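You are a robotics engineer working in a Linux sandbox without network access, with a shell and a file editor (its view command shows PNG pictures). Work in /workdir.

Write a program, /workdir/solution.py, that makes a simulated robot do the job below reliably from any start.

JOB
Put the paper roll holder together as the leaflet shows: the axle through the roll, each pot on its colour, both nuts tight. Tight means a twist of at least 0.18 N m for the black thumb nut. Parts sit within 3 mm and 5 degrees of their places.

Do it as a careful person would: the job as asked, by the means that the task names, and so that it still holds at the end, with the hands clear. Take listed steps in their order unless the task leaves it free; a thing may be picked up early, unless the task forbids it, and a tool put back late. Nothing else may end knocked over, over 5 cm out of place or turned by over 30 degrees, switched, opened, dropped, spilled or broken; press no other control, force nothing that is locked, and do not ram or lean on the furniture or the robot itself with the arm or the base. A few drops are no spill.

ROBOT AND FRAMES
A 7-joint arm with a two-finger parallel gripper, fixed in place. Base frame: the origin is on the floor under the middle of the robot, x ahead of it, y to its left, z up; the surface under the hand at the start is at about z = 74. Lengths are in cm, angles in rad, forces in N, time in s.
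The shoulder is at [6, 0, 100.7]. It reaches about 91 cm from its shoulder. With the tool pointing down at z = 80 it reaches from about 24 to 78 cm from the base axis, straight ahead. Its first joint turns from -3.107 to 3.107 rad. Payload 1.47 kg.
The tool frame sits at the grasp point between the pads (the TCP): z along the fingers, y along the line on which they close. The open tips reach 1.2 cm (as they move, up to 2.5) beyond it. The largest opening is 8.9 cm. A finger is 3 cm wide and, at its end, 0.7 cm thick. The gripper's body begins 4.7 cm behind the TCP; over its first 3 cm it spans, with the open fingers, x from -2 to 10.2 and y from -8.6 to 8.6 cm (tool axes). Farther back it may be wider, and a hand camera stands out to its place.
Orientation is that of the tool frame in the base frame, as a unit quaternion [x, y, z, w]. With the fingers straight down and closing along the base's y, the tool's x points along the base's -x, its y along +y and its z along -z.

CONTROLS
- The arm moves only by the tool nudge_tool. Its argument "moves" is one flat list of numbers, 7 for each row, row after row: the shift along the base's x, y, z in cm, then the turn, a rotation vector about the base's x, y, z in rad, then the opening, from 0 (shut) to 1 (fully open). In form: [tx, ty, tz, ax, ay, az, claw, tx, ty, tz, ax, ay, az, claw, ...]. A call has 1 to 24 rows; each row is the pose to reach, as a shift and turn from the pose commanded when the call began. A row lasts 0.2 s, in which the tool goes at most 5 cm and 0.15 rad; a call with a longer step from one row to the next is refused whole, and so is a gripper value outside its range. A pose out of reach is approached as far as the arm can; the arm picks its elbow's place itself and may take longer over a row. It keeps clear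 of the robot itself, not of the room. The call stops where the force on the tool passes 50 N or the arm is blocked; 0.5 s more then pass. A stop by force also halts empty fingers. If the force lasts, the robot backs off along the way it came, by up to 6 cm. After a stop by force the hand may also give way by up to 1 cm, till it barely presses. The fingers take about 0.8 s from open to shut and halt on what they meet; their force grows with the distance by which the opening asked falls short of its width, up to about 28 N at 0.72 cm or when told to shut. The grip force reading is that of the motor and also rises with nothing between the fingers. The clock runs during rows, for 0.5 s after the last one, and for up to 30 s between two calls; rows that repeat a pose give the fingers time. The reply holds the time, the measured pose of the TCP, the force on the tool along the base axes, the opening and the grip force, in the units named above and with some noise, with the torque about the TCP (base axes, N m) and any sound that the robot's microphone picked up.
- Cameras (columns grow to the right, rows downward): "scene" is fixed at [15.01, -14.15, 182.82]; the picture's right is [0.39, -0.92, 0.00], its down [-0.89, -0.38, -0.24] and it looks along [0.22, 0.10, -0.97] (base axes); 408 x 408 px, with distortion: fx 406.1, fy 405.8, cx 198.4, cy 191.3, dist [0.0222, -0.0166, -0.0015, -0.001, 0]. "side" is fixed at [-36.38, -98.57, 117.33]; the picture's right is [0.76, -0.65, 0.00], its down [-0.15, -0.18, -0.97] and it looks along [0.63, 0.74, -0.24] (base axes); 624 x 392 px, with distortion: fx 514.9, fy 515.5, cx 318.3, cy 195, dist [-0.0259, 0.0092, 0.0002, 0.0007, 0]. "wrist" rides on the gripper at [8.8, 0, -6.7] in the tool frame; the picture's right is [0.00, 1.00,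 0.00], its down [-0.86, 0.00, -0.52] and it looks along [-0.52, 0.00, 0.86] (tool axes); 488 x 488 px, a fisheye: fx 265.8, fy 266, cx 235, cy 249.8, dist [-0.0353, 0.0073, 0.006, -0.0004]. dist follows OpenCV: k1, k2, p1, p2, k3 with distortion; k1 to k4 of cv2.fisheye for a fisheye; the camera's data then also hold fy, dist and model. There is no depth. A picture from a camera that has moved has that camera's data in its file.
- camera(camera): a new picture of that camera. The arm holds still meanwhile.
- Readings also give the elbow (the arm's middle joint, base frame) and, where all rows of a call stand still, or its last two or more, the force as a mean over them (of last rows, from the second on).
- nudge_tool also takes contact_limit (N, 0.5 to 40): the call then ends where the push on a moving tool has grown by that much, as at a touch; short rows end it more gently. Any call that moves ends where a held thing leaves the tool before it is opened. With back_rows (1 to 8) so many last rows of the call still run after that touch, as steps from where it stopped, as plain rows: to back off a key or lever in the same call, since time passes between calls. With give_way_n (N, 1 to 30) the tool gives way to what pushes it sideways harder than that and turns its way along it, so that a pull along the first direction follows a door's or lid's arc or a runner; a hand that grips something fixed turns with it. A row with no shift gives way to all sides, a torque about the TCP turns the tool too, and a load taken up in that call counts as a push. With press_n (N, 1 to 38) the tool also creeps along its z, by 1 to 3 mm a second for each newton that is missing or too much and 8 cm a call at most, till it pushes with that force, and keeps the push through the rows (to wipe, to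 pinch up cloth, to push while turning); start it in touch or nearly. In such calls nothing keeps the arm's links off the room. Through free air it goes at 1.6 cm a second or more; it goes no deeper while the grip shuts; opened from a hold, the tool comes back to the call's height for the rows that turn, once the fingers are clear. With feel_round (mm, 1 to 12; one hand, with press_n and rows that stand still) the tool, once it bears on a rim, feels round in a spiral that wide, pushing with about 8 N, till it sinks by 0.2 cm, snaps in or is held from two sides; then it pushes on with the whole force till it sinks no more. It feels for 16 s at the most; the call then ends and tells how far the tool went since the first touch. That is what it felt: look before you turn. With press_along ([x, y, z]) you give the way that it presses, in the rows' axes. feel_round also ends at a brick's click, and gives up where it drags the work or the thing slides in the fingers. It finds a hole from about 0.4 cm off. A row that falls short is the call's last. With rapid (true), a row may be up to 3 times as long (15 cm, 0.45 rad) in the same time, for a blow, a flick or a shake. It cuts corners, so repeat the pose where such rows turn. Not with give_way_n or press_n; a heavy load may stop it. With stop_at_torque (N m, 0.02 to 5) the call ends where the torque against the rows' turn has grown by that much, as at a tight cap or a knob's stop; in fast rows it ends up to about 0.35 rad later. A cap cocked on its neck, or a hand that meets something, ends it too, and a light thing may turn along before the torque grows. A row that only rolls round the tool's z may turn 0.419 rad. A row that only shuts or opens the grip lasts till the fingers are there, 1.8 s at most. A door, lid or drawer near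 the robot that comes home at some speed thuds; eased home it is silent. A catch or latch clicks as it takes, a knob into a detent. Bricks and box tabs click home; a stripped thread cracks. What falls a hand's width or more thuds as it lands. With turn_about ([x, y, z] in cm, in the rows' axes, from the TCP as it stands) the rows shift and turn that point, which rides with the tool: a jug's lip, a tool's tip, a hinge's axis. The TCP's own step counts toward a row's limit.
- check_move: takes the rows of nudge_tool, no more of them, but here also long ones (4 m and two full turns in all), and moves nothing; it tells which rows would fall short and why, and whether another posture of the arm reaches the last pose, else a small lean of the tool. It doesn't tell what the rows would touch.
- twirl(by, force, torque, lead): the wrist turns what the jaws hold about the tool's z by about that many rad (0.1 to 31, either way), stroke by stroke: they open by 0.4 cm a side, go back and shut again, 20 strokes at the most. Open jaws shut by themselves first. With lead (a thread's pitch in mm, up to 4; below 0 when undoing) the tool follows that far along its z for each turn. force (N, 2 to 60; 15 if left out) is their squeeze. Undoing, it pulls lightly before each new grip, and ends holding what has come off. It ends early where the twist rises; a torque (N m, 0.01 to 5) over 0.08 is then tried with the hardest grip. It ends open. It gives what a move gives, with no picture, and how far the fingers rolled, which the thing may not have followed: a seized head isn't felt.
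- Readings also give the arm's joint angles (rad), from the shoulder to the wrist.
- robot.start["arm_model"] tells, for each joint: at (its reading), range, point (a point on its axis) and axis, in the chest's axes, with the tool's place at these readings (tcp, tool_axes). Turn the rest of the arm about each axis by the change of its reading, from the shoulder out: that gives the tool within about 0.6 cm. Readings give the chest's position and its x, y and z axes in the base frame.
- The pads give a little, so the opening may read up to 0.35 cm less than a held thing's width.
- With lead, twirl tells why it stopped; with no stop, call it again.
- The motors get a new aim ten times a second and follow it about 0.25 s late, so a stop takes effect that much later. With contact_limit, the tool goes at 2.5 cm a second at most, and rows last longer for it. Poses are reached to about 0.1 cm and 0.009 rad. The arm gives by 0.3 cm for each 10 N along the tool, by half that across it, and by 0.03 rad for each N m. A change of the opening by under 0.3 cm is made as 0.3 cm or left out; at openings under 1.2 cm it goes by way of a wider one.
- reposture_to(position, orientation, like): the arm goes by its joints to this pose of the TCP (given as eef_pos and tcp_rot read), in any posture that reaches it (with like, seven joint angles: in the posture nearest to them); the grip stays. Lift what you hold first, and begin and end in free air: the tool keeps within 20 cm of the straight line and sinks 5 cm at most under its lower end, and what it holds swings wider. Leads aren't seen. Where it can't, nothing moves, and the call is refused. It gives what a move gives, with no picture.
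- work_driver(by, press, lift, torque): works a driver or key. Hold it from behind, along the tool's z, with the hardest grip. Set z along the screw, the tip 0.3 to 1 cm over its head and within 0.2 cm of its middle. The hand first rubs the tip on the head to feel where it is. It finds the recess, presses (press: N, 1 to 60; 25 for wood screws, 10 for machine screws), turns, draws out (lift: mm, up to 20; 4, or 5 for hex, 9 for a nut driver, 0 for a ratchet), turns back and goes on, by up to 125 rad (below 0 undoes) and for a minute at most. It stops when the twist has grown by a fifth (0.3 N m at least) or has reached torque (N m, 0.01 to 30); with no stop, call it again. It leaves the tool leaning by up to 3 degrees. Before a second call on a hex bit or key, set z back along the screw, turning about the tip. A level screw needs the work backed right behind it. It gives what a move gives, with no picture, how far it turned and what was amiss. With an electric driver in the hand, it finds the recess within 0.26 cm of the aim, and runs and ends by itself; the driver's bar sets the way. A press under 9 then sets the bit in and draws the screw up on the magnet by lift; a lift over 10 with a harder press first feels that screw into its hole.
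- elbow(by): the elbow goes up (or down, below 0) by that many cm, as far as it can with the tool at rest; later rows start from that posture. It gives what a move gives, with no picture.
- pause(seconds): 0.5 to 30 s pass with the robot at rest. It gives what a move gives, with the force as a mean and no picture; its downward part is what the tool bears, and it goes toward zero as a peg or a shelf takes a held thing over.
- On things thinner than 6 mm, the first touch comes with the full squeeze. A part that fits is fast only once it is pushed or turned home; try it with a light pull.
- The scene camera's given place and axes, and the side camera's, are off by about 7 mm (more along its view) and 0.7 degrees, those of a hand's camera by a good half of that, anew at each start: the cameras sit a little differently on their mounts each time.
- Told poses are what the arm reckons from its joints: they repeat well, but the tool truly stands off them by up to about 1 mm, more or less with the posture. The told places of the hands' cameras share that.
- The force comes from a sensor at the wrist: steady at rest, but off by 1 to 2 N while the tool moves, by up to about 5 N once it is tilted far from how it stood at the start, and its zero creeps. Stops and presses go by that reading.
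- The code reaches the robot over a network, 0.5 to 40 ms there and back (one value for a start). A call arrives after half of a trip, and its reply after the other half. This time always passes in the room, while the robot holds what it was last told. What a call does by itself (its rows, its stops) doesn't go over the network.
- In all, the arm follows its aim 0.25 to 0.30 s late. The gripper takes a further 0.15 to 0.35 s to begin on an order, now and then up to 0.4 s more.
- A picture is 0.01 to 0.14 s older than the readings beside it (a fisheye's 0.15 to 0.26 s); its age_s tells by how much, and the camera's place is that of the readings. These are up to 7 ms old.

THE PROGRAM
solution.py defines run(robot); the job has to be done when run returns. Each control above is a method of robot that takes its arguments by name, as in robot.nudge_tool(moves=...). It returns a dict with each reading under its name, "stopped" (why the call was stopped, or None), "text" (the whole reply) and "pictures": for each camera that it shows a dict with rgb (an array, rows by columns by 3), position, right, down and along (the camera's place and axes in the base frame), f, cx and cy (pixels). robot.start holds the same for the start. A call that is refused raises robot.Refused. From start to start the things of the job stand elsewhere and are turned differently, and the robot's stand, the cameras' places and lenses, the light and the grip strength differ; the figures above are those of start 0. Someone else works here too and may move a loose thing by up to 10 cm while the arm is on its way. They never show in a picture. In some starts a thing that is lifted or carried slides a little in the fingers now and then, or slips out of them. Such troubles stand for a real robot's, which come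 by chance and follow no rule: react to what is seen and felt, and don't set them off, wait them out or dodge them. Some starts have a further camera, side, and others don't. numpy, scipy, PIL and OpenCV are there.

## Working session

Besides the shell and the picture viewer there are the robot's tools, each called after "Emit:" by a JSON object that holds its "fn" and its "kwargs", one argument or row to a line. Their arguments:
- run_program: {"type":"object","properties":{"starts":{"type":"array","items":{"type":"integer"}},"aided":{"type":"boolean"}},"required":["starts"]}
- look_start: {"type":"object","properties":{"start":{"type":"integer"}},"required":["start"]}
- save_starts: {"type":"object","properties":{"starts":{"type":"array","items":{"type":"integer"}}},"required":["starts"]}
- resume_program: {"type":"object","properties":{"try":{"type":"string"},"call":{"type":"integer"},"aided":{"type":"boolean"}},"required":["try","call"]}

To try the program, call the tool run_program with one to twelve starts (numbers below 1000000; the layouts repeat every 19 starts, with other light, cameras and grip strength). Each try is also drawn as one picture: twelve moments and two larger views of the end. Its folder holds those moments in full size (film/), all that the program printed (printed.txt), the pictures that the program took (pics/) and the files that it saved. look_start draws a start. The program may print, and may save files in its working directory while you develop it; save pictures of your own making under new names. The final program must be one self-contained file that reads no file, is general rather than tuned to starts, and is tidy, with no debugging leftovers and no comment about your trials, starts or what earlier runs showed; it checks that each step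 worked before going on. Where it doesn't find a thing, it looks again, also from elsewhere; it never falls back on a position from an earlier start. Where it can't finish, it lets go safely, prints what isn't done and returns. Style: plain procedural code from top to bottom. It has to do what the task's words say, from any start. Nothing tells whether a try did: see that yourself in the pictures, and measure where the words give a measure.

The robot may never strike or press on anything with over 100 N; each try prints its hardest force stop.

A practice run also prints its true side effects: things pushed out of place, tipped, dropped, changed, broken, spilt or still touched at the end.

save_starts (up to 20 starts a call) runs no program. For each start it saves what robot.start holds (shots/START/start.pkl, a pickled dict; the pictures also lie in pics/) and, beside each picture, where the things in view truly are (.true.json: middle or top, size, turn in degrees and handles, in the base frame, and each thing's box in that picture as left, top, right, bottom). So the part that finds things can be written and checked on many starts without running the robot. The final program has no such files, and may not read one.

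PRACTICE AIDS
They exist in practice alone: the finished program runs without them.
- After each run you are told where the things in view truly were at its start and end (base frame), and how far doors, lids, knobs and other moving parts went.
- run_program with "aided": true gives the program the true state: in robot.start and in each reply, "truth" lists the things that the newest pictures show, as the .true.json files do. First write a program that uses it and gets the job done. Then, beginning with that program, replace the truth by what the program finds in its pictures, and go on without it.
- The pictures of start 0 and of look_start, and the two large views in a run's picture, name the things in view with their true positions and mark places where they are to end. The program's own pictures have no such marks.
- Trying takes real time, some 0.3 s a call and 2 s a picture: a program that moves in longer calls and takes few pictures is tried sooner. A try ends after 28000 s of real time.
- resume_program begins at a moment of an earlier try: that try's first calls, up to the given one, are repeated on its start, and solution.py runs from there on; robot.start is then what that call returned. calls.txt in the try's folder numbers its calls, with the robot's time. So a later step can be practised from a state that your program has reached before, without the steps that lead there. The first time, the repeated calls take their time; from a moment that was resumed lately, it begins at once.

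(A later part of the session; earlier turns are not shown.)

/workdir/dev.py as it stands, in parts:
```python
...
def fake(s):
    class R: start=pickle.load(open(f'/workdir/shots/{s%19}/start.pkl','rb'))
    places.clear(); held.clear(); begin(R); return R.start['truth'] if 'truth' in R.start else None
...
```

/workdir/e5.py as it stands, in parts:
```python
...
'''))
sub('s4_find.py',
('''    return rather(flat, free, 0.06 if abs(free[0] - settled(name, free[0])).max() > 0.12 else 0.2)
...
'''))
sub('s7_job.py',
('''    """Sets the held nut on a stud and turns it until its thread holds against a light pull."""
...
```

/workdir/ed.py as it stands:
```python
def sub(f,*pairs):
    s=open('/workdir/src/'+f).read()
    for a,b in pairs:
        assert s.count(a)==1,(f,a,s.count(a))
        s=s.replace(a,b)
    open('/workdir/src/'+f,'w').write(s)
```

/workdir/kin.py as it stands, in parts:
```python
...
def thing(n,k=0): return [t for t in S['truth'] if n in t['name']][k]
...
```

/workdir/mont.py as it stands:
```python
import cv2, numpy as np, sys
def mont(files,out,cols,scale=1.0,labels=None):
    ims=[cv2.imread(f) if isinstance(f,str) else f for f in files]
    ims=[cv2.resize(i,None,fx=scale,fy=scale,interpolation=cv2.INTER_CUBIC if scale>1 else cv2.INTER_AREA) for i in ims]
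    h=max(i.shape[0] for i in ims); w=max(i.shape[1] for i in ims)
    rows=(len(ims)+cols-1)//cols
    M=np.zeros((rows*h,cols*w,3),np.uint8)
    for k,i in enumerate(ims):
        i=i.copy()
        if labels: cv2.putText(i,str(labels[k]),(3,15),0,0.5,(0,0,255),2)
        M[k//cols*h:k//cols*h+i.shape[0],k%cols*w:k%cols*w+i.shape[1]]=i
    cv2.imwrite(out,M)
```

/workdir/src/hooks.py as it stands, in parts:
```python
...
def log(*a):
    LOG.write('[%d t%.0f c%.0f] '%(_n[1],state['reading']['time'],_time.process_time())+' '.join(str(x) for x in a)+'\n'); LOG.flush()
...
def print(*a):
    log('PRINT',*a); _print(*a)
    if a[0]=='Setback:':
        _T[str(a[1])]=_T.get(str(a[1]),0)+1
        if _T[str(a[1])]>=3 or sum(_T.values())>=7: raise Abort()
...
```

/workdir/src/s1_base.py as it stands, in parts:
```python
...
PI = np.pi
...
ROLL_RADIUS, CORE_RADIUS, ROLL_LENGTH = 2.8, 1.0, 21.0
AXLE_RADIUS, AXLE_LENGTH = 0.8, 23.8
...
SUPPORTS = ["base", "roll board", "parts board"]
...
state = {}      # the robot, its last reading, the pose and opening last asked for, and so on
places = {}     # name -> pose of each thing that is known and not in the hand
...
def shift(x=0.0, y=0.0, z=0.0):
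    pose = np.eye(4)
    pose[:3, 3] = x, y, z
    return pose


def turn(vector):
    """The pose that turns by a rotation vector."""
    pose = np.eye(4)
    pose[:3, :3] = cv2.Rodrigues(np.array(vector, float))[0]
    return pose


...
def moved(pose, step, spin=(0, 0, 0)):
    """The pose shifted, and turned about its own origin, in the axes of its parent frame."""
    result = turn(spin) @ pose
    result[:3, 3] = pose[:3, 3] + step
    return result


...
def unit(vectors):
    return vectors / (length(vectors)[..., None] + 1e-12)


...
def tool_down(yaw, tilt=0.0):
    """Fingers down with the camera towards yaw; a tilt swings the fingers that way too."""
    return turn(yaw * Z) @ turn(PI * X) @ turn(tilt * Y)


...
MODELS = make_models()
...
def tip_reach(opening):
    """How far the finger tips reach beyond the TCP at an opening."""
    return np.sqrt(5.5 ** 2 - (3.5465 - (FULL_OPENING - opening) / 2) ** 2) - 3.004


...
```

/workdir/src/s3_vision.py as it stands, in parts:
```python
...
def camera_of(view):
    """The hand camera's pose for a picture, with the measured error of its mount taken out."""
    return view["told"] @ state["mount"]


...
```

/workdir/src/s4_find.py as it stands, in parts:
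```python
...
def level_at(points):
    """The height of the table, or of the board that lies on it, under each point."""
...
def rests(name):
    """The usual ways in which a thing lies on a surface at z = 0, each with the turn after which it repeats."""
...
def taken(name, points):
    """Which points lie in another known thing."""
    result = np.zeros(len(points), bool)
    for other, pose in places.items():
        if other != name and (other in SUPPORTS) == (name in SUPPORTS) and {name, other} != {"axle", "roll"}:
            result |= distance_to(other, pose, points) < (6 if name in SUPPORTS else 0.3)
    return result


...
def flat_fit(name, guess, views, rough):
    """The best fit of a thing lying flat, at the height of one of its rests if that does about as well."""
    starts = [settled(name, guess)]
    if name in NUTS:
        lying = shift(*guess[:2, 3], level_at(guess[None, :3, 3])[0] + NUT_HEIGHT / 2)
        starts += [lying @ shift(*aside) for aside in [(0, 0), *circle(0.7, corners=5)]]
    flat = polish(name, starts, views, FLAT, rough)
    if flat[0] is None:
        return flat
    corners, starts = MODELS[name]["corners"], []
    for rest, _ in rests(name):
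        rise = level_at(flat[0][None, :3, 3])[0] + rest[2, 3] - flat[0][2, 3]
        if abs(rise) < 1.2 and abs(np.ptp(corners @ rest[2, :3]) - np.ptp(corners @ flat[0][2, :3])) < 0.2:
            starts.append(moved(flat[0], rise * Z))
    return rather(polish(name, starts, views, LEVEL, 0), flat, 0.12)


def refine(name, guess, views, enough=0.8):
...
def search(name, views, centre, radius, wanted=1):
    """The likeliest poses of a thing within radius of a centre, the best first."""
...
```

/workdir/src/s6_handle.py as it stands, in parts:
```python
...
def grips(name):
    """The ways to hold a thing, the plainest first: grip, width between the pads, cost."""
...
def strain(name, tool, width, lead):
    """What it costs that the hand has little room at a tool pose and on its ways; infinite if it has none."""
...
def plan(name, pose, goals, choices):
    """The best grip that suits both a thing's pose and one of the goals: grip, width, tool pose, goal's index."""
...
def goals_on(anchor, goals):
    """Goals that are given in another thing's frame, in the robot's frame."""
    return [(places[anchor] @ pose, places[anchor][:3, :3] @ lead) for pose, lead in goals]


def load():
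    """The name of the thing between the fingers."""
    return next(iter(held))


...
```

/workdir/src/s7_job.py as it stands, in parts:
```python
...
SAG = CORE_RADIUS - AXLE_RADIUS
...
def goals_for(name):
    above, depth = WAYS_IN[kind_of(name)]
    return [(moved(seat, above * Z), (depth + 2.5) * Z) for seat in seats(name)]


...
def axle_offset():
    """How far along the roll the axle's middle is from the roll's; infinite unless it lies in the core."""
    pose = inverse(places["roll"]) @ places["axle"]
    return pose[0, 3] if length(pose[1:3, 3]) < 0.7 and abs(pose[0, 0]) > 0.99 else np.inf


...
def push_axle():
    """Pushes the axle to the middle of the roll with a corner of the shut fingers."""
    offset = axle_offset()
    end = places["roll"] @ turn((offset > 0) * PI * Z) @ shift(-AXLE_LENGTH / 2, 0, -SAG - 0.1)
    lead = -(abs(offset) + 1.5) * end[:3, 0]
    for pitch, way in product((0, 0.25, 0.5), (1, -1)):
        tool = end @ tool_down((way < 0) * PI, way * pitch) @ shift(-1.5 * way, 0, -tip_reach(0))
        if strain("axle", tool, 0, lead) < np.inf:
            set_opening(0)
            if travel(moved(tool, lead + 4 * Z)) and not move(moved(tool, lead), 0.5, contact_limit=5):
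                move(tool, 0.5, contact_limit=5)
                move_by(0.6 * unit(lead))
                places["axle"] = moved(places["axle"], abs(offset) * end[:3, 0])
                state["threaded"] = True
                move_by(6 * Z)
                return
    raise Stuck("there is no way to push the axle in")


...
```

View /workdir/runs/020_start48/film.png

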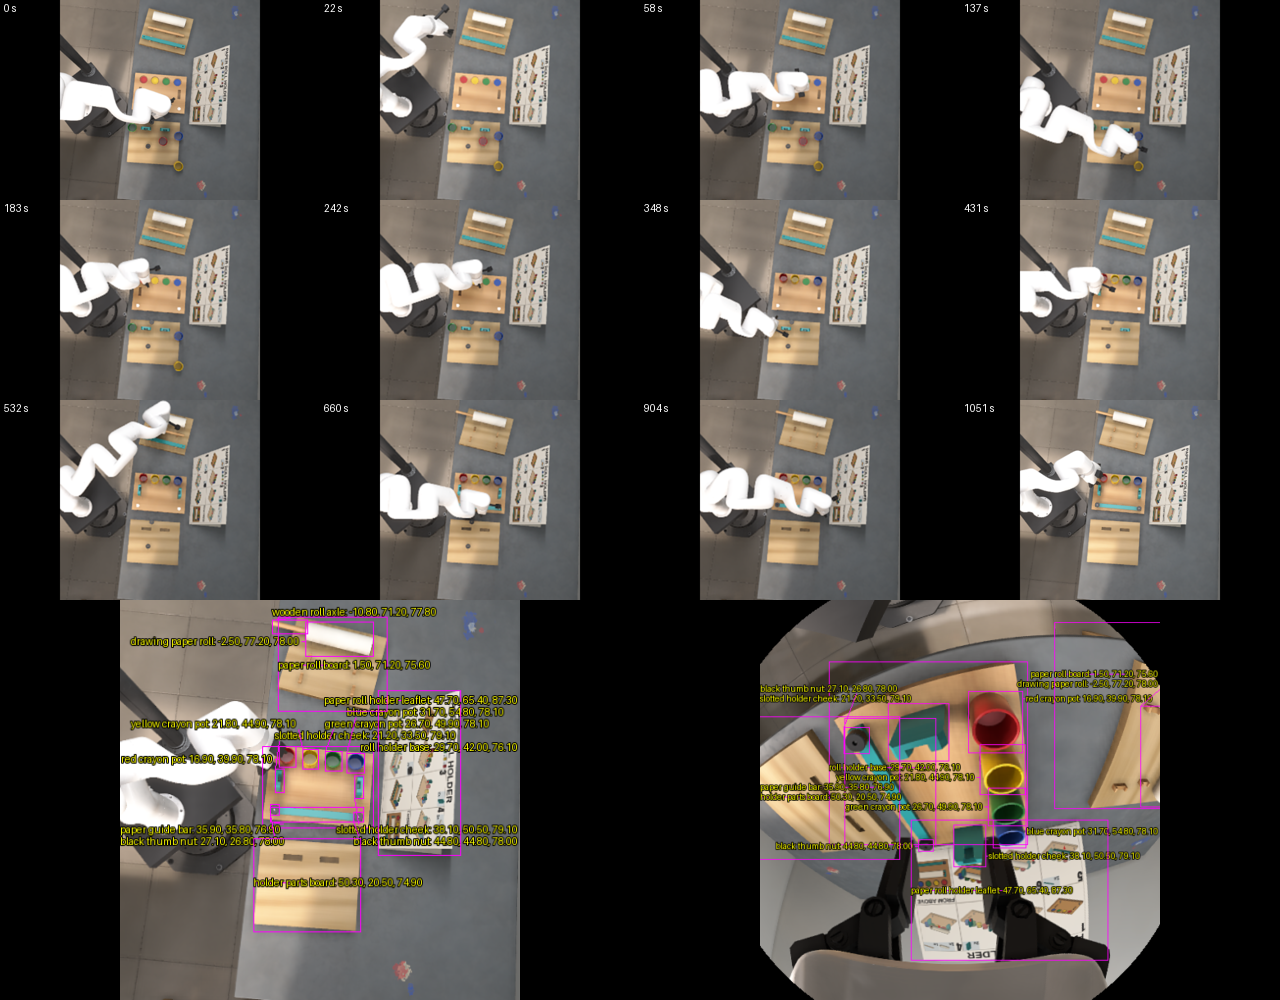

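```bash
cd /workdir; export OMP_NUM_THREADS=1; python3 - <<'E'
from ed import sub
sub('s7_job.py',
('''    for pitch, way in product((0, 0.25, 0.5), (1, -1)):
        tool = end @ tool_down((way < 0) * PI, way * pitch) @ shift(-1.5 * way, 0, -tip_reach(0))
''','''    for lean, pitch, way in product((0, 0.3, -0.3, 0.6, -0.6), (0, 0.25, 0.5), (1, -1)):
        tool = end @ turn(lean * X) @ tool_down((way < 0) * PI, way * pitch) @ shift(-1.5 * way, 0, -tip_reach(0))
'''))
sub('s4_find.py',
('''    """Which points lie in another known thing."""
    result = np.zeros(len(points), bool)
''','''    """Which points cannot be a thing's middle, as they lie in another known thing."""
    result = (points[:, 2] < level_at(points) + 0.1) & (name not in SUPPORTS + ["leaflet"])
'''),
('''    corners, starts = MODELS[name]["corners"], []
    for rest, _ in rests(name):
        rise = level_at(flat[0][None, :3, 3])[0] + rest[2, 3] - flat[0][2, 3]
        if abs(rise) < 1.2 and abs(np.ptp(corners @ rest[2, :3]) - np.ptp(corners @ flat[0][2, :3])) < 0.2:
            starts.append(moved(flat[0], rise * Z))
''','''    corners, starts = MODELS[name]["corners"], []
    sight = sum(unit((camera_of(view) - flat[0])[:3, 3]) for view in views)
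    for rest, _ in rests(name):
        rise = level_at(flat[0][None, :3, 3])[0] + rest[2, 3] - flat[0][2, 3]
        same = abs(np.ptp(corners @ rest[2, :3]) - np.ptp(corners @ flat[0][2, :3])) < 0.2
        if same and abs(rise) < 1 + 0.1 * MODELS[name]["radius"]:
            starts += [moved(flat[0], rise * way) for way in (Z, sight / sight[2])]
'''))
E
cat t11.py; grep -n 'view v' runs/020_start88/log.txt | awk '$3>376 && $3<440'
```

```text
# replays measures and regauges of logged runs
from t4 import *
import re
import dev
def tpos(v,n,p):
    t=near_truth(v['truth'] or [],n,p); return np.array(t['centre']) if t else np.full(3,np.nan)
what=sys.argv[1]; kinds=sys.argv[2].split(',')
for run in sys.argv[3:]:
    last=[]; cnt={}
    for l in open(f'runs/{run}/log.txt'):
        m=re.match(r'   \. \d+ view v(\d+)',l)
        if m: last.append(int(m.group(1))); continue
        m=re.search(r'\] measure (.*?) (True|False) (\S+) \[(.*?)\]',l)
        if m and 'm' in what and kind_of(m.group(1)) in kinds:
            n=m.group(1); cnt[n]=cnt.get(n,0)+1
            if cnt[n]>6: continue
            V=at(run,last[-1],last[-2:-1]); g=places.get(n,shift(*map(float,m.group(4).split()))); t0=time.time()
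            import dev; dev.look_at=lambda t,c,*a:V if c>1 else []; R=[]; o=dev.rather; dev.rather=lambda *a:(R.append(o(*a)),R[-1])[1]; ok=measure(n,g); dev.rather=o; r=(places[n] if ok else None,R[-1][1])
            print(run,last[-1],'%-12s'%n,'was',m.group(3),np.array(list(map(float,m.group(4).split())))-tpos(V[1],n,g),'now %.2f'%r[1],*((r[0][:3,3]-tpos(V[1],n,r[0]),'tilt%.0f'%np.degrees(np.arccos(r[0][2,2].clip(-1,1)))) if r[0] is not None else ()),'%.1fs'%(time.time()-t0),flush=True)
        m=re.search(r'\]  regauge (.*?) \[',l)
        if m and 'r' in what and kind_of(m.group(1)) in kinds:
            n=m.group(1); cnt['r'+n]=cnt.get('r'+n,0)+1
            if cnt['r'+n]>6: continue
            v=at(run,last[-1]); state['grip']=held[n].copy(); before=held[n].copy(); R=[]; import dev; o=dev.best_fit; dev.best_fit=lambda *a:(R.append(o(*a)),R[-1])[1]; regauge(v); dev.best_fit=o; same,slid=(R+[None])[:2]; e=lambda p:(p[:3,3]-tpos(v,n,p))@v['tool'][:3,:3]
            print(run,last[-1],'held %-12s'%n,e(v['tool']@before),'same %.2f'%same[1],e(same[0]),*(('slid %.2f'%slid[1],e(slid[0])) if slid else ()),'SLID' if abs(state['grip']-before).max()>1e-6 else '',flush=True)
432:   . 380 view v071
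435:   . 384 view v072
439:   . 387 view v073
443:   . 392 view v074
451:   . 395 view v075
454:   . 399 view v076
459:   . 403 view v077
462:   . 407 view v078
466:   . 410 view v079
469:   . 414 view v080
478:   . 418 view v081
481:   . 422 view v082
485:   . 425 view v083
487:   . 428 view v084
490:   . 431 view v085
493:   . 435 view v086
503:   . 438 view v087
```

```bash
cd /workdir; export OMP_NUM_THREADS=1; (python3 t11.py m axle,bar,roll 020_start88 020_start48 020_start59 020_start55 020_start68 > o1.txt 2>&1 &  python3 t11.py m axle,bar,roll 020_start76 020_start81 020_start53 020_start84 020_start64 020_start79 020_start71 > o2.txt 2>&1; wait); cat o1.txt o2.txt | cut -c1-150
```

```text
020_start88 64 roll         was 0.76 [ 0.06  0.08 -0.04] now 0.76 [ 0.06  0.08 -0.04] tilt0 2.0s
020_start88 66 axle         was 0.78 [ 0.05  0.05 -0.07] now 0.78 [ 0.05  0.05 -0.07] tilt0 2.3s
020_start88 72 roll         was 0.94 [ 0.03  0.09 -0.04] now 0.94 [ 0.03  0.09 -0.04] tilt0 0.6s
020_start88 74 axle         was 0.82 [ 0.12  0.12 -2.2 ] now 0.81 [-0.    0.08 -0.08] tilt0 0.7s
020_start88 78 roll         was 0.93 [ 0.01  0.08 -0.05] now 0.93 [ 0.01  0.08 -0.05] tilt0 0.6s
020_start88 80 axle         was 0.89 [ 0.59 -0.26 -2.09] now 0.56 [ 0.2   0.17 -0.06] tilt0 3.9s
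020_start88 84 roll         was 0.84 [ 0.02  0.03 -0.03] now 0.84 [ 0.02  0.03 -0.03] tilt0 0.5s
020_start88 86 axle         was 0.86 [ 0.54 -0.23 -2.1 ] now 0.71 [ 0.07  0.06 -0.05] tilt0 2.6s
020_start88 88 bar          was 0.76 [ 0.07  0.12 -0.07] now 0.76 [ 0.07  0.12 -0.07] tilt0 2.8s
020_start88 93 bar          was 0.83 [ 0.04  0.08 -0.08] now 0.82 [ 0.04  0.08 -0.08] tilt0 0.6s
020_start48 55 roll         was 0.88 [-0.01  0.02  0.02] now 0.88 [-0.01  0.02  0.02] tilt0 0.6s
020_start48 57 axle         was 0.64 [0.07 0.11 0.01] now 0.64 [0.07 0.11 0.01] tilt0 4.5s
020_start48 65 roll         was 0.81 [-0.02 -0.02  0.21] now 0.81 [-0.02 -0.02  0.21] tilt0 0.6s
020_start48 71 roll         was 0.85 [-0.03  0.11  0.02] now 0.85 [-0.03  0.11  0.02] tilt0 0.6s
020_start48 75 bar          was 0.80 [-0.01 -0.09 -0.01] now 0.80 [-0.01 -0.09 -0.  ] tilt0 0.6s
020_start48 80 bar          was 0.66 [-0.01  0.04  0.01] now 0.70 [-0.01  0.04  0.01] tilt0 5.7s
020_start59 70 roll         was 0.83 [0.02 0.05 0.09] now 0.83 [0.02 0.05 0.09] tilt0 0.6s
020_start59 72 axle         was 0.64 [0.14 0.09 0.07] now 0.64 [0.14 0.09 0.07] tilt0 4.6s
020_start59 78 roll         was 0.96 [0.07 0.   0.26] now 0.96 [0.07 0.   0.26] tilt0 0.5s
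020_start59 86 roll         was 0.88 [ 0.1  -0.01  0.28] now 0.88 [ 0.1  -0.01  0.28] tilt0 0.4s
020_start59 88 bar          was 0.77 [0.05 0.15 0.05] now 0.77 [0.05 0.15 0.05] tilt0 2.7s
020_start59 93 bar          was 0.75 [ 0.11 -0.01  0.08] now 0.76 [ 0.11 -0.01  0.08] tilt0 3.0s
020_start55 64 roll         was 0.73 [ 0.   -0.03 -0.03] now 0.73 [ 0.   -0.03 -0.03] tilt0 2.0s
020_start55 66 axle         was 0.80 [ 0.01  0.   -0.04] now 0.80 [ 0.02 -0.   -0.04] tilt0 0.7s
020_start55 72 roll         was 0.97 [-0.02 -0.12 -0.01] now 0.97 [-0.02 -0.12 -0.01] tilt0 0.5s
020_start55 80 roll         was 0.90 [-0.01 -0.14  0.01] now 0.90 [-0.01 -0.14  0.01] tilt0 0.6s
020_start55 82 bar          was 0.80 [ 0.03 -0.15 -0.01] now 0.80 [ 0.03 -0.15 -0.01] tilt0 2.6s
020_start55 87 bar          was 0.83 [-0.03 -0.13 -0.06] now 0.82 [-0.03 -0.13 -0.06] tilt0 0.7s
020_start68 73 roll         was 0.90 [ 0.03 -0.09 -0.03] now 0.90 [ 0.03 -0.09 -0.03] tilt0 0.6s
020_start68 75 axle         was 0.77 [ 0.04  0.   -0.01] now 0.77 [ 0.04 -0.   -0.01] tilt0 2.3s
020_start68 81 roll         was 0.92 [ 0.04 -0.05 -0.03] now 0.92 [ 0.04 -0.05 -0.03] tilt0 0.6s
020_start68 89 roll         was 0.87 [ 0.02 -0.15 -0.02] now 0.87 [ 0.02 -0.15 -0.02] tilt0 0.6s
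020_start68 91 bar          was 0.88 [ 0.02 -0.13 -0.03] now 0.88 [ 0.02 -0.14 -0.03] tilt0 0.6s
020_start68 96 bar          was 0.90 [-0.06 -0.06 -0.06] now 0.89 [-0.06 -0.06 -0.06] tilt0 0.7s
020_start76 64 roll         was 0.87 [-0.05  0.07  0.02] now 0.87 [-0.05  0.07  0.02] tilt0 0.6s
020_start76 66 axle         was 0.77 [-0.04  0.02  0.03] now 0.77 [-0.04  0.02  0.03] tilt0 2.2s
020_start76 72 roll         was 0.89 [-0.05  0.01  0.02] now 0.89 [-0.05  0.01  0.02] tilt0 0.6s
020_start76 80 roll         was 0.92 [-0.01 -0.03  0.04] now 0.92 [-0.01 -0.03  0.04] tilt0 0.6s
020_start76 82 bar          was 0.90 [-0.04  0.    0.01] now 0.90 [-0.04 -0.    0.01] tilt0 0.6s
020_start76 87 bar          was 0.82 [-0.01 -0.01 -0.01] now 0.83 [-0.01 -0.01 -0.01] tilt0 0.7s
020_start81 56 roll         was 0.79 [-0.01 -0.08 -0.01] now 0.79 [-0.01 -0.08 -0.01] tilt0 2.0s
020_start81 58 axle         was 0.74 [-0.04 -0.07 -0.01] now 0.75 [-0.04 -0.07 -0.01] tilt0 2.3s
020_start81 64 roll         was 0.92 [-0.01 -0.03  0.13] now 0.92 [-0.01 -0.03  0.13] tilt0 0.6s
020_start81 72 roll         was 0.85 [ 0.01 -0.11  0.04] now 0.81 [ 0.01 -0.11  0.04] tilt0 0.6s
020_start81 74 bar          was 0.84 [-0.08 -0.08 -0.04] now 0.84 [-0.08 -0.08 -0.04] tilt0 0.6s
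020_start81 79 bar          was 0.72 [-0.05 -0.07 -0.03] now 0.77 [-0.05 -0.07 -0.03] tilt0 3.0s
020_start53 55 roll         was 0.78 [-0.03  0.02  0.03] now 0.78 [-0.03  0.02  0.03] tilt0 2.0s
020_start53 57 axle         was 0.48 [ 0.   -0.03  0.04] now 0.70 [-0.01 -0.04  0.04] tilt0 4.7s
020_start53 63 roll         was 0.83 [-0.04 -0.08  0.03] now 0.83 [-0.04 -0.08  0.03] tilt0 0.6s
020_start53 71 roll         was 0.89 [ 0.03 -0.04  0.08] now 0.84 [ 0.03 -0.04  0.08] tilt0 0.6s
020_start53 73 bar          was 0.86 [ 0.07 -0.05  0.02] now 0.87 [ 0.08 -0.04  0.02] tilt0 0.5s
020_start53 78 bar          was 0.76 [0.05 0.01 0.03] now 0.80 [0.05 0.01 0.03] tilt0 2.8s
020_start84 55 roll         was 0.95 [-0.06  0.07 -0.08] now 0.95 [-0.06  0.07 -0.08] tilt0 0.6s
020_start84 57 axle         was 0.79 [-0.08  0.05 -0.07] now 0.79 [-0.08  0.05 -0.07] tilt0 2.2s
020_start84 63 roll         was 0.86 [-0.05  0.1  -0.07] now 0.85 [-0.05  0.1  -0.07] tilt0 0.6s
020_start84 71 roll         was 0.82 [-0.05  0.02 -0.06] now 0.77 [-0.05  0.02 -0.06] tilt0 0.6s
020_start84 73 bar          was 0.72 [-0.15  0.1  -0.08] now 0.72 [-0.15  0.1  -0.08] tilt0 2.7s
020_start84 78 bar          was 0.81 [-0.09  0.01 -0.08] now 0.85 [-0.09  0.01 -0.08] tilt0 0.7s
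020_start64 82 roll         was 0.86 [0.03 0.04 0.15] now 0.86 [0.03 0.04 0.15] tilt0 2.0s
020_start64 84 axle         was 0.63 [0.28 0.03 0.03] now 0.64 [0.27 0.03 0.03] tilt0 4.3s
020_start64 90 roll         was 0.90 [-0.03  0.02  0.03] now 0.90 [-0.03  0.02  0.03] tilt0 0.6s
020_start64 98 roll         was 0.86 [ 0.   -0.03  0.04] now 0.85 [ 0.   -0.03  0.04] tilt0 0.6s
020_start64 100 bar          was 0.70 [-0.01  0.04  0.02] now 0.70 [-0.01  0.04  0.02] tilt0 5.7s
020_start64 105 bar          was 0.79 [ 0.04  0.02 -0.02] now 0.81 [ 0.04  0.02 -0.02] tilt0 3.1s
020_start79 55 roll         was 0.75 [-0.04  0.    0.01] now 0.74 [-0.04  0.    0.01] tilt0 2.0s
020_start79 57 axle         was 0.79 [0.19 0.02 0.01] now 0.79 [0.19 0.02 0.01] tilt0 2.3s
020_start79 63 roll         was 0.84 [-0.04  0.03  0.01] now 0.84 [-0.04  0.03  0.01] tilt0 0.6s
020_start79 71 roll         was 0.88 [-0.04 -0.06  0.05] now 0.84 [-0.04 -0.06  0.05] tilt0 0.6s
020_start79 73 bar          was 0.72 [-0.07  0.02  0.01] now 0.72 [-0.08  0.02  0.01] tilt0 2.7s
020_start79 78 bar          was 0.69 [-0.04  0.02  0.03] now 0.75 [-0.04  0.02  0.03] tilt0 6.1s
020_start71 61 roll         was 0.83 [0.01 0.07 0.03] now 0.83 [0.01 0.07 0.03] tilt0 0.6s
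020_start71 63 axle         was 0.87 [0.02 0.06 0.03] now 0.87 [0.02 0.06 0.03] tilt0 0.7s
020_start71 69 roll         was 0.87 [0.02 0.06 0.02] now 0.87 [0.02 0.06 0.02] tilt0 0.6s
020_start71 77 roll         was 0.89 [ 0.08 -0.01  0.05] now 0.88 [ 0.08 -0.01  0.05] tilt0 0.6s
020_start71 79 bar          was 0.90 [0.04 0.11 0.04] now 0.90 [0.04 0.11 0.04] tilt0 0.6s
020_start71 84 bar          was 0.80 [ 0.03 -0.02  0.03] now 0.86 [ 0.03 -0.02  0.03] tilt0 2.9s
```

```bash
cd /workdir; export OMP_NUM_THREADS=1; cat > t29.py <<'E'
from dev import *
import dev,re
seen=set()
for d in sorted(glob.glob('runs/0[12]*_start*'),reverse=True):
    s=int(d.split('start')[1])
    if not os.path.exists(d+'/log.txt') or s%19 in seen: continue
    m=re.search(r'\[(\d+) [^\]]*\] ==== STEP roll',open(d+'/log.txt').read())
    if not m: continue
    try: S=pickle.load(open('%s/state%04d.pkl'%(d,int(m.group(1))),'rb'))
    except Exception as e: continue
    fake(s); places.update(S['places']); state.update(S['state']); state['reading']={'opening':0.0}
    if 'axle' not in places: continue
    seen.add(s%19)
    goals = [(turn(half * Z) @ shift(0.2 - ROLL_LENGTH / 2), -14.2 * np.cos(half) * X) for half in (0, PI)]
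    G=goals_on('roll',goals)
    w=plan('axle',places['axle'],G,grips('axle'))
    out=[]
    for k in (0,1):
        ok=plan('axle',places['axle'],G[k:k+1],grips('axle')) is not None
        keep=places['axle']; places['axle']=G[k][0]
        offset=axle_offset()
        end = places["roll"] @ turn((offset > 0) * PI * Z) @ shift(-AXLE_LENGTH / 2, 0, -SAG - 0.1)
        lead = -(abs(offset) + 1.5) * end[:3, 0]
        n=sum(strain('axle',end @ turn(lean*X)@ tool_down((way < 0) * PI, way * pitch) @ shift(-1.5 * way, 0, -tip_reach(0)),0,lead)<np.inf for lean,pitch, way in product((0, 0.3, -0.3, 0.6, -0.6),(0, 0.25, 0.5), (1, -1)))
        places['axle']=keep; out.append((ok,n))
    nroll=sum(plan('roll',places['roll'],goals_on('base',goals_for('roll')),[g]) is not None for g in grips('roll'))
    print(d,s%19,'chosen',w and w[3],out,'roll grips',nroll,flush=True)
E
python3 t29.py
```

```text
runs/020_start88 12 chosen 0 [(True, 17), (False, 0)] roll grips 5
runs/020_start84 8 chosen 0 [(True, 21), (False, 0)] roll grips 8
runs/020_start81 5 chosen 0 [(True, 25), (False, 0)] roll grips 8
runs/020_start79 3 chosen 0 [(True, 23), (False, 0)] roll grips 8
runs/020_start76 0 chosen 0 [(True, 20), (False, 0)] roll grips 8
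runs/020_start71 14 chosen 0 [(True, 21), (False, 0)] roll grips 7
runs/020_start68 11 chosen 0 [(True, 17), (False, 0)] roll grips 7
runs/020_start64 7 chosen 0 [(True, 15), (False, 0)] roll grips 7
runs/020_start59 2 chosen 0 [(True, 19), (False, 0)] roll grips 7
runs/020_start55 17 chosen 0 [(True, 19), (False, 0)] roll grips 7
runs/020_start53 15 chosen 0 [(True, 25), (False, 0)] roll grips 8
runs/020_start48 10 chosen 0 [(True, 10), (False, 0)] roll grips 2
runs/018_start61 4 chosen 0 [(True, 14), (False, 0)] roll grips 5
runs/018_start58 1 chosen 0 [(True, 23), (False, 0)] roll grips 8
runs/018_start35 16 chosen 0 [(True, 14), (False, 0)] roll grips 8
runs/018_start32 13 chosen 0 [(True, 25), (False, 0)] roll grips 8
runs/017_start66 9 chosen 0 [(True, 20), (False, 0)] roll grips 8
runs/017_start6 6 chosen 0 [(True, 25), (False, 0)] roll grips 8
runs/017_start18 18 chosen 0 [(True, 18), (False, 0)] roll grips 8
```

```bash
cd /workdir; for d in runs/020_*; do echo == $d; grep -v '^   \. ' $d/log.txt | grep -E 'False|travel failed|Setback|lower short (0\.[3-9]|[1-9]|-0\.2)|rearrange|slid\?' | grep -v 'slid? 0.[0-9]* 0.[0-9]*$' | cut -c1-140; grep -c feel_round $d/log.txt; done
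```

```text
== runs/020_start48
[226 t418 c226] lower short 1.32
[316 t556 c245] PRINT Setback: there is no way to push the axle in
[341 t585 c250] PRINT Setback: there is no way to push the axle in
[367 t623 c255] PRINT Setback: there is no way to push the axle in
[395 t659 c257] lower short -0.27
1
== runs/020_start53
[228 t408 c208] lower short 1.30
[332 t563 c229]  recheck axle False [46.37 44.27 78.03] yaw4.0 tilt0.0 ERR[-0.03  0.07  0.23] y4.0 t2
[409 t665 c237] lower short -0.28
[451 t723 c247] lower short -0.28
[480 t761 c247] PRINT Setback: the second nut is upside down
[489 t773 c248] lower short -0.29
[589 t957 c254] rearrange second nut
[613 t993 c259] lower short -0.20
[626 t1007 c261] rearrange second nut
1
== runs/020_start55
[71 t170 c139] rearrange red pot
[328 t540 c203] lower short 1.33
[393 t633 c212]  recheck axle False [ 6.35 72.   77.97] yaw50.6 tilt0.0 ERR[-0.05 -0.2   0.17] y51.0 t2
[467 t739 c224] lower short -0.29
[486 t763 c229] rearrange second nut
[613 t980 c238] PRINT Setback: the fingers missed the first nut
2
== runs/020_start59
[139 t270 c165] rearrange yellow pot
[212 t387 c187] lower short 0.49
[325 t592 c250] lower short 1.31
[364 t668 c270] lower short 1.28
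[431 t769 c281]  recheck axle False [ 7.98 74.14 78.09] yaw46.0 tilt0.1 ERR[ 0.08 -0.16  0.29] y46.0 t2
[506 t872 c293] lower short 1.17
4
== runs/020_start64
[71 t156 c124] rearrange yellow pot
[136 t252 c143] lower short 0.35
[172 t330 c154] rearrange blue pot
[270 t487 c191] rearrange red pot
[336 t585 c212] lower short 0.36
[415 t725 c250] lower short 1.32
[454 t793 c271] lower short 1.24
[522 t914 c283]  recheck axle False [47.85 54.42 78.15] yaw-3.1 tilt0.0 ERR[-0.05  0.02  0.35] y-3.0 t2
[598 t1020 c295] lower short -0.25
4
== runs/020_start68
[70 t155 c109] rearrange red pot
[134 t244 c123] lower short 0.32
[167 t309 c128] rearrange blue pot
[355 t570 c156] lower short 1.37
[577 t888 c186] lower short -0.27
[606 t926 c187] PRINT Setback: the second nut is upside down
[721 t1119 c195] rearrange second nut
[758 t1170 c202] rearrange second nut
[781 t1198 c203] lower short -0.29
2
== runs/020_start71
[251 t403 c116] lower short 1.42
[354 t560 c136]  recheck axle False [47.96 38.6  78.03] yaw-7.3 tilt0.0 ERR[-0.04  0.1   0.23] y-7.0 t2
[450 t697 c153] rearrange second nut
[471 t726 c155] lower short -0.26
[524 t794 c159] lower short -0.28
[535 t806 c159] PRINT Setback: the second nut is upside down
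[545 t823 c160]  recheck second nut False [40.11  8.15 77.69] yaw-136.2 tilt178.1 ERR[ 1.61 -1.75  0.89] y-2.0 t180
[630 t984 c164]  recheck second nut False [40.11  8.15 77.69] yaw-136.2 tilt178.1 ERR[ 1.71 -1.65  0.89] y-2.0 t180
[640 t997 c169] rearrange second nut
[675 t1050 c180] rearrange second nut
[697 t1085 c184] lower short -0.24
[710 t1099 c185] rearrange second nut
[731 t1125 c186] lower short -0.28
2
== runs/020_start76
[72 t158 c116] rearrange yellow pot
[294 t514 c198] lower short 1.33
[332 t596 c221] lower short 1.30
[398 t695 c230]  recheck axle False [40.9  49.79 78.02] yaw-6.9 tilt0.0 ERR[-0.2  -0.01  0.22] y-7.0 t2
[543 t878 c245] PRINT Setback: the second nut is upside down
[654 t1072 c251] rearrange second nut
[675 t1105 c257] lower short -0.22
[688 t1119 c258] rearrange second nut
[741 t1183 c261] lower short 0.31
3
== runs/020_start79
[228 t427 c242] lower short 1.24
[266 t491 c249] lower short 1.36
[422 t709 c282] rearrange second nut
2
== runs/020_start81
[232 t443 c202] lower short 1.32
[336 t614 c228]  recheck axle False [45.29 50.34 77.99] yaw8.0 tilt0.0 ERR[-0.01 -0.06  0.29] y8.0 t2
[535 t924 c251] lower short -0.25
[553 t950 c251] lower short -0.22
[564 t962 c251] PRINT Setback: the second nut is upside down
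[572 t972 c252] lower short -0.28
[593 t997 c255] rearrange second nut
[614 t1032 c261] lower short -0.22
[627 t1048 c262] rearrange second nut
2
== runs/020_start84
[114 t236 c161] lower short 0.85
[228 t446 c213] lower short 1.30
[267 t502 c220] lower short 1.38
[424 t724 c247] rearrange second nut
[446 t755 c250] lower short -0.25
[478 t794 c253] lower short -0.23
[507 t832 c253] PRINT Setback: the second nut is upside down
[513 t841 c254] lower short -0.27
[536 t875 c258] rearrange first nut
[648 t1058 c265] rearrange second nut
[669 t1090 c271] lower short -0.22
[682 t1104 c272] rearrange second nut
3
== runs/020_start88
[68 t162 c143] rearrange yellow pot
[179 t329 c175] lower short 0.53
[291 t534 c239] lower short 1.27
[330 t586 c245] lower short 1.39
[367 t645 c255] PRINT Setback: the axle slipped out of the fingers
[384 t671 c257]  recheck axle False [ 8.8  71.4  76.54] yaw51.6 tilt12.8 ERR[ 0.1   0.3  -1.06] y52.0 t0
[392 t682 c259] rearrange axle
[392 t682 c263] PRINT Setback: there is no room to take hold of the axle
[407 t708 c264]  recheck axle False [ 8.82 71.22 75.4 ] yaw51.5 tilt0.0 ERR[ 0.12  0.12 -2.2 ] y52.0 t0
[414 t719 c266] rearrange axle
[414 t719 c270] PRINT Setback: there is no room to take hold of the axle
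[435 t751 c274] rearrange axle
[435 t751 c277] PRINT Setback: there is no room to take hold of the axle
[464 t799 c283] lower short -0.27
[482 t818 c285] rearrange second nut
[496 t841 c286] PRINT Setback: the second nut slipped out of the fingers
[599 t1015 c294] measure second nut False 0.00 [49.94 15.34 77.13] yaw-1.9 tilt55.5
3
```

```bash
cd /workdir; grep -v '^   \. ' runs/020_start55/log.txt | awk '/STEP .* nut/{f=1} f' | cut -c1-170 | head -70; echo; grep -v '^   \. ' runs/020_start71/log.txt | awk '/STEP .* nut/{f=1} f' | cut -c1-170 | head -90
```

```text
[476 t750 c225] ==== STEP second nut
[486 t763 c229] measure second nut True 0.89 [56.8  -1.03 75.47] yaw-103.2 tilt90.0 ERR[-0.1  -0.03  0.07] y-13.0 t90
[486 t763 c229] rearrange second nut
[486 t763 c230] pick second nut 2.76 [0.  0.  2.1] [56.46 -2.47 76.96] hd77 lean45
[499 t780 c231]   slid? 0.87 0.93
[499 t780 c231]  regauge second nut [-0.07  0.06  2.2 ] ERR[-0.03 -0.07 -0.07] y-13.0 t90
[504 t788 c233]   slid? 0.87 0.88
[504 t788 c233]  regauge second nut [-0.05  0.16  2.17] ERR[-0.03 -0.15  0.12] y-79.0 t45
[505 t790 c233] brought second nut [61.08 13.34 79.83] hd19 lean0
[507 t793 c233] lower short -0.30
[507 t793 c233] release
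[509 t796 c233] ==== STEP second nut
[519 t806 c234] measure second nut True 0.88 [61.87 13.51 76.43] yaw94.0 tilt0.0 ERR[-0.03  0.01  0.03] y-82.0 t0
[519 t806 c234] pick second nut 2.76 [0.  0.  2.1] [61.87 13.51 78.53] hd19 lean0
[532 t821 c234]  regauge second nut [0.02 0.03 1.96] ERR[-0.1  -0.02  0.06] y-82.0 t0
[532 t821 c235] free_turn (np.float64(-2.7), np.float64(2.7))
[538 t830 c235]  regauge second nut [0.04 0.02 1.94] ERR[-0.09 -0.02  0.12] y122.0 t0
[538 t830 c235]  recheck base True [37.72 47.3  76.26] yaw-46.2 tilt0.1 ERR[-0.08  0.    0.16] y-46.0 t0
[539 t831 c235] brought second nut [22.7  50.32 80.52] hd-136 lean0
[541 t834 c235] lower short 0.17
[542 t844 c235] sink True
[546 t851 c235] screw_down second nut
[546 t851 c235] free_turn (np.float64(-2.7), np.float64(2.7))
[586 t947 c236] ==== STEP second nut
[593 t955 c236]  recheck base True [37.71 47.06 76.26] yaw-45.6 tilt0.1 ERR[ 0.01 -0.14  0.16] y-46.0 t0
[593 t955 c237] measure second nut True 0.88 [22.59 49.92 78.08] yaw-32.7 tilt0.0 ERR[-0.01 -0.08  0.08] y109.0 t0
[593 t955 c237] DONE second nut
[593 t955 c237] ==== STEP first nut
[603 t967 c238] measure first nut True 0.92 [47.01 14.05 76.56] yaw-78.2 tilt0.0 ERR[-0.09 -0.05  0.16] y59.0 t0
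[603 t967 c238] pick first nut 2.76 [0.  0.  2.1] [47.01 14.05 78.66] hd12 lean0
[613 t980 c238] PRINT Setback: the fingers missed the first nut
[613 t980 c238] free_hand
[622 t993 c239] measure base True 0.89 [37.67 47.09 76.26] yaw-45.6 tilt0.1 ERR[-0.03 -0.11  0.16] y-46.0 t0
[622 t993 c239] ==== STEP first nut
[643 t1023 c247] measure first nut True 0.85 [45.9  20.53 76.43] yaw-52.0 tilt0.0 ERR[-0.1  -0.07  0.03] y58.0 t0
[643 t1023 c247] pick first nut 2.76 [0.  0.  2.1] [45.9  20.53 78.53] hd23 lean0
[656 t1037 c247]  regauge first nut [-0.    0.03  2.01] ERR[-0.08 -0.1   0.07] y58.0 t0
[656 t1037 c247] free_turn (np.float64(-2.7), np.float64(2.7))
[659 t1043 c248]  regauge first nut [0.02 0.05 2.  ] ERR[-0.08  0.06  0.04] y-131.0 t0
[659 t1043 c248]  recheck base True [37.69 47.15 76.26] yaw-45.6 tilt0.1 ERR[-0.01 -0.05  0.16] y-46.0 t0
[660 t1044 c248] brought first nut [40.26 31.95 80.6 ] hd-166 lean0
[662 t1047 c248] lower short 0.10
[662 t1047 c248] sink True
[665 t1052 c248] screw_down first nut
[665 t1052 c248] free_turn (np.float64(-2.7), np.float64(2.7))
[705 t1148 c248] ==== STEP first nut
[712 t1155 c249]  recheck base True [37.7  47.03 76.26] yaw-45.6 tilt0.1 ERR[ 0.   -0.07  0.16] y-46.0 t0
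[712 t1155 c249] measure first nut True 0.91 [40.23 31.9  78.06] yaw59.0 tilt0.0 ERR[-0.07 -0.1   0.06] y-145.0 t0
[712 t1155 c249] DONE first nut
[712 t1155 c249] inspect
[724 t1176 c250]  recheck base True [37.66 47.04 76.26] yaw-45.6 tilt0.1 ERR[-0.04 -0.06  0.16] y-46.0 t0
[725 t1178 c250] PRINT The paper roll holder is put together.

[439 t675 c149] ==== STEP second nut
[450 t697 c150]  recheck base True [43.9  -0.82 76.31] yaw-91.0 tilt0.1 ERR[ 0.1  -0.12  0.21] y-91.0 t0
[450 t697 c153] measure second nut True 0.80 [ 41.77 -24.68  75.4 ] yaw-93.9 tilt90.0 ERR[ 0.07 -0.08  0.  ] y-2.0 t90
[450 t697 c153] rearrange second nut
[450 t697 c154] pick second nut 2.76 [1.1  0.   1.95] [ 41.77 -24.7   77.64] hd-94 lean30
[463 t716 c155]  regauge second nut [1.21 0.08 1.88] ERR[ 0.04 -0.17  0.11] y-2.0 t90
[468 t721 c155]  regauge second nut [1.17 0.06 1.93] ERR[ 0.03 -0.12  0.14] y54.0 t135
[469 t722 c155] brought second nut [ 34.94 -43.92  79.27] hd-62 lean15
[471 t726 c155] lower short -0.26
[471 t726 c155] release
[473 t728 c155] ==== STEP second nut
[483 t739 c156] measure second nut True 0.91 [ 35.66 -45.35  76.49] yaw1.4 tilt0.0 ERR[ 0.06 -0.05  0.09] y61.0 t180
[483 t739 c156] pick second nut 2.76 [0.  0.  2.1] [ 35.66 -45.35  78.59] hd-59 lean0
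[496 t754 c157]  regauge second nut [-0.    0.03  2.  ] ERR[ 0.08 -0.09  0.08] y61.0 t180
[496 t754 c157] free_turn (np.float64(-2.7), np.float64(2.7))
[503 t764 c158]  regauge second nut [0.05 0.03 2.01] ERR[0.08 0.03 0.14] y-61.0 t179
[503 t764 c158]  recheck base True [43.92 -0.63 76.31] yaw-90.9 tilt0.1 ERR[0.12 0.07 0.21] y-91.0 t0
[504 t765 c158] brought second nut [35.36 12.08 80.65] hd179 lean0
[506 t768 c158] lower short -0.31
[506 t768 c158] sink True
[517 t781 c158] free_turn (np.float64(-2.7), np.float64(2.7))
[521 t789 c159]  regauge second nut [0.05 0.01 2.  ] ERR[-0.01  0.06  0.14] y-61.0 t180
[521 t789 c159]  recheck base True [43.9  -0.69 76.31] yaw-90.9 tilt0.1 ERR[0.1  0.01 0.21] y-91.0 t0
[522 t790 c159] brought second nut [35.36 12.05 80.64] hd179 lean0
[524 t794 c159] lower short -0.28
[524 t794 c159] sink True
[535 t806 c159] PRINT Setback: the second nut is upside down
[535 t806 c159] free_hand
[545 t823 c160]  recheck second nut False [40.11  8.15 77.69] yaw-136.2 tilt178.1 ERR[ 1.61 -1.75  0.89] y-2.0 t180
[545 t823 c160] measure base True 0.87 [43.85 -0.81 76.31] yaw-91.0 tilt0.1 ERR[ 0.05 -0.11  0.21] y-91.0 t0
[545 t823 c160] ==== STEP first nut
[556 t839 c161] measure first nut True 0.89 [ 33.53 -32.67  76.49] yaw-111.1 tilt0.0 ERR[ 0.03 -0.07  0.09] y-150.0 t0
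[556 t839 c162] pick first nut 2.76 [0.  0.  2.1] [ 33.53 -32.67  78.59] hd-51 lean0
[569 t854 c162]  regauge first nut [0.   0.06 2.06] ERR[-0.03 -0.04  0.11] y-150.0 t0
[569 t854 c162] free_turn (np.float64(-2.7), np.float64(2.7))
[576 t863 c163]  regauge first nut [ 0.16 -0.01  2.24] ERR[0.   0.04 0.22] y76.0 t0
[576 t863 c163]  recheck base True [43.92 -0.65 76.31] yaw-90.9 tilt0.1 ERR[0.12 0.05 0.21] y-91.0 t0
[577 t864 c163] brought first nut [35.48 12.1  80.88] hd179 lean0
[579 t867 c163] lower short 0.28
[580 t875 c163] sink True
[583 t880 c163] screw_down first nut
[583 t880 c163] free_turn (np.float64(-2.7), np.float64(2.7))
[623 t976 c163] ==== STEP first nut
[630 t984 c164]  recheck base True [43.84 -0.78 76.31] yaw-90.6 tilt0.1 ERR[0.04 0.02 0.21] y-91.0 t0
[630 t984 c164]  recheck second nut False [40.11  8.15 77.69] yaw-136.2 tilt178.1 ERR[ 1.71 -1.65  0.89] y-2.0 t180
[630 t984 c164] measure first nut True 0.86 [35.2  11.93 78.17] yaw16.8 tilt0.0 ERR[0.1  0.03 0.17] y19.0 t0
[630 t984 c164] DONE first nut
[630 t984 c164] ==== STEP second nut
[640 t997 c165]  recheck base True [43.84 -0.73 76.31] yaw-90.6 tilt0.1 ERR[0.04 0.07 0.21] y-91.0 t0
[640 t997 c169] measure second nut True 0.81 [38.51  9.85 76.95] yaw-158.4 tilt180.0 ERR[0.11 0.05 0.15] y-2.0 t180
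[640 t997 c169] rearrange second nut
[640 t997 c177] pick second nut 2.76 [0.  0.  2.1] [38.51  9.85 79.05] hd-8 lean0
[653 t1024 c178]  regauge second nut [0.01 0.02 2.05] ERR[0.09 0.   0.2 ] y-1.0 t180
[660 t1033 c178]  regauge second nut [0.02 0.04 2.06] ERR[ 0.01 -0.09  0.13] y-40.0 t179
[661 t1034 c178] brought second nut [ 35.88 -38.38  78.98] hd-47 lean0
[663 t1037 c178] lower short -0.32
[663 t1037 c178] release
[665 t1040 c178] ==== STEP second nut
[675 t1050 c180] measure second nut True 0.93 [ 35.94 -38.44  76.49] yaw-5.8 tilt180.0 ERR[ 0.04 -0.04  0.09] y-39.0 t180
[675 t1050 c180] rearrange second nut
[675 t1050 c182] pick second nut 2.76 [-1.2   0.    2.15] [ 35.74 -37.2   78.6 ] hd-81 lean60
[689 t1073 c183]  regauge second nut [-1.17  0.03  2.16] ERR[0.09 0.04 0.15] y-39.0 t180
[694 t1079 c184]   slid? 0.82 0.80
[694 t1079 c184]  regauge second nut [-1.19  0.02  2.15] ERR[ 0.15 -0.2   0.06] y28.0 t90
[695 t1081 c184] brought second nut [ 36.87 -40.18  78.94] hd-62 lean30
[697 t1085 c184] lower short -0.24
[697 t1085 c184] release
[699 t1088 c184] ==== STEP second nut
[710 t1099 c185] measure second nut True 0.89 [ 35.59 -38.44  77.23] yaw-61.3 tilt90.0 ERR[ 0.09 -0.14  0.03] y28.0 t90
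[710 t1099 c185] rearrange second nut
[710 t1099 c185] pick second nut 2.76 [0.  0.  2.1] [ 35.09 -37.52  79.04] hd-61 lean30
[724 t1116 c186]  regauge second nut [-0.02  0.05  2.06] ERR[0.02 0.05 0.02] y28.0 t90
[728 t1120 c186]  regauge second nut [-0.04  0.03  2.14] ERR[-0.01  0.02  0.02] y66.0 t46
[729 t1122 c186] brought second nut [ 36.22 -38.94  79.77] hd-62 lean15
[731 t1125 c186] lower short -0.28
[731 t1125 c186] release
[733 t1128 c186] ==== STEP second nut
[743 t1138 c187] measure second nut True 0.89 [ 36.38 -39.24  76.49] yaw-60.4 tilt0.0 ERR[ 0.08 -0.14  0.09] y80.0 t0
[743 t1138 c187] pick second nut 2.76 [0.  0.  2.1] [ 36.38 -39.24  78.59] hd-45 lean0
[756 t1153 c188]  regauge second nut [0.   0.05 2.06] ERR[ 0.01 -0.06  0.14] y80.0 t0
[756 t1153 c188] free_turn (np.float64(-2.7), np.float64(2.7))
[760 t1159 c188]  regauge second nut [-0.04 -0.    2.09] ERR[ 0.14 -0.08  0.06] y-101.0 t0
[760 t1159 c188]  recheck base True [43.84 -0.73 76.31] yaw-90.6 tilt0.1 ERR[0.04 0.07 0.21] y-91.0 t0
[761 t1160 c188] brought second nut [ 34.88 -13.2   80.76] hd134 lean0
[763 t1163 c188] lower short 0.05
[763 t1163 c188] sink True
[766 t1168 c188] screw_down second nut
[766 t1168 c188] free_turn (np.float64(-2.7), np.float64(2.7))
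[806 t1263 c188] ==== STEP second nut
[813 t1271 c189]  recheck base True [43.72 -0.88 76.31] yaw-90.9 tilt0.1 ERR[ 0.02 -0.18  0.21] y-91.0 t0
```

```bash
cd /workdir; awk '/\[522 /{f=1} /\[545 /{f=0} f' runs/020_start71/log.txt | cut -c1-250
```

```text
[522 t790 c159] brought second nut [35.36 12.05 80.64] hd179 lean0
   . 523 nudge_tool {'contact_limit': 5} t792 [35.37 12.07 81.46] F[0.3 0.  0.2] M[ 0.    0.03 -0.01] w2.76 j-2.73 
   . 524 nudge_tool {'contact_limit': 5} t794 [35.37 12.07 80.36] F[0.1 0.4 0.2] M[-0.07  0.01 -0.01] w2.76 j-2.73 
[524 t794 c159] lower short -0.28
[524 t794 c159] sink True
   . 525 nudge_tool {'stop_at_torque': 0.12} t797 [35.42 12.06 80.36] F[0.3 0.7 0.1] M[-0.03  0.1  -0.02] w2.76 j2.51 
   . 526 nudge_tool  t798 [35.38 12.03 80.43] F[-0.3  0.5  0. ] M[-0.04 -0.02 -0.01] w2.76 j2.50 
   . 527 nudge_tool  t799 [35.39 12.03 80.44] F[-0.1  0.3  0. ] M[-0.04 -0.02 -0.01] w2.76 j2.50 
   . 528 nudge_tool  t800 [35.4  12.02 80.53] F[-0.2  0.3  0.1] M[-0.04 -0.02 -0.01] w2.76 j2.50 
   . 529 nudge_tool  t800 [35.41 12.02 80.53] F[-0.1  0.1  0.2] M[-0.03 -0.01 -0.01] w2.76 j2.50 
   . 530 nudge_tool  t801 [35.35 12.01 80.63] F[0.  0.2 0.3] M[-0.01  0.01 -0.01] w2.76 j2.50 
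   . 531 nudge_tool  t802 [35.36 12.01 80.63] F[0.  0.2 0.3] M[-0.03  0.    0.  ] w2.76 j2.50 
   . 532 nudge_tool  t803 [35.37 12.03 80.72] F[0.1 0.1 0.1] M[-0.01  0.03 -0.01] w2.76 j2.50 
   . 533 nudge_tool  t804 [35.38 12.03 80.72] F[ 0.3 -0.1  0.2] M[ 0.01  0.06 -0.02] w2.76 j2.50 
   . 534 nudge_tool  t804 [35.38 12.03 80.85] F[-0.1  0.5 -0.1] M[-0.08  0.01 -0.02] w2.76 j2.49 
   . 535 nudge_tool  t806 [35.38 12.03 83.47] F[ 0.2  0.3 -0.2] M[-0.07  0.02 -0.01] w2.76 j2.46 
[535 t806 c159] PRINT Setback: the second nut is upside down
[535 t806 c159] free_hand
   . 536 nudge_tool  t808 [35.37 12.03 87.68] F[0.3 0.4 0.1] M[-0.07  0.04 -0.01] w2.76 j2.44 
   . 537 nudge_tool  t812 [40.07  8.46 89.4 ] F[0.2 0.  0. ] M[-0.01  0.01 -0.01] w3.80 j2.14 
   . 538 reposture_to  t813 [36.48 -3.58 94.71] F[0.4 0.6 0.4] M[-0.11  0.07 -0.03] w3.80 j2.21 
   . 539 reposture_to  t815 [30.99 -8.08 94.79] F[-0.3  0.4  0.6] M[-0.09 -0.02 -0.02] w3.80 j2.33 
   . 541 view v096
   . 542 reposture_to  t819 [32.04 -0.59 94.67] F[-0.4  0.1  0.1] M[-0.03 -0.06 -0.02] w3.80 j0.15 
   . 543 reposture_to  t822 [31.08  6.84 94.84] F[0.  0.3 0.3] M[-0.06  0.01 -0.02] w3.80 j-2.03 
   . 545 view v097
```

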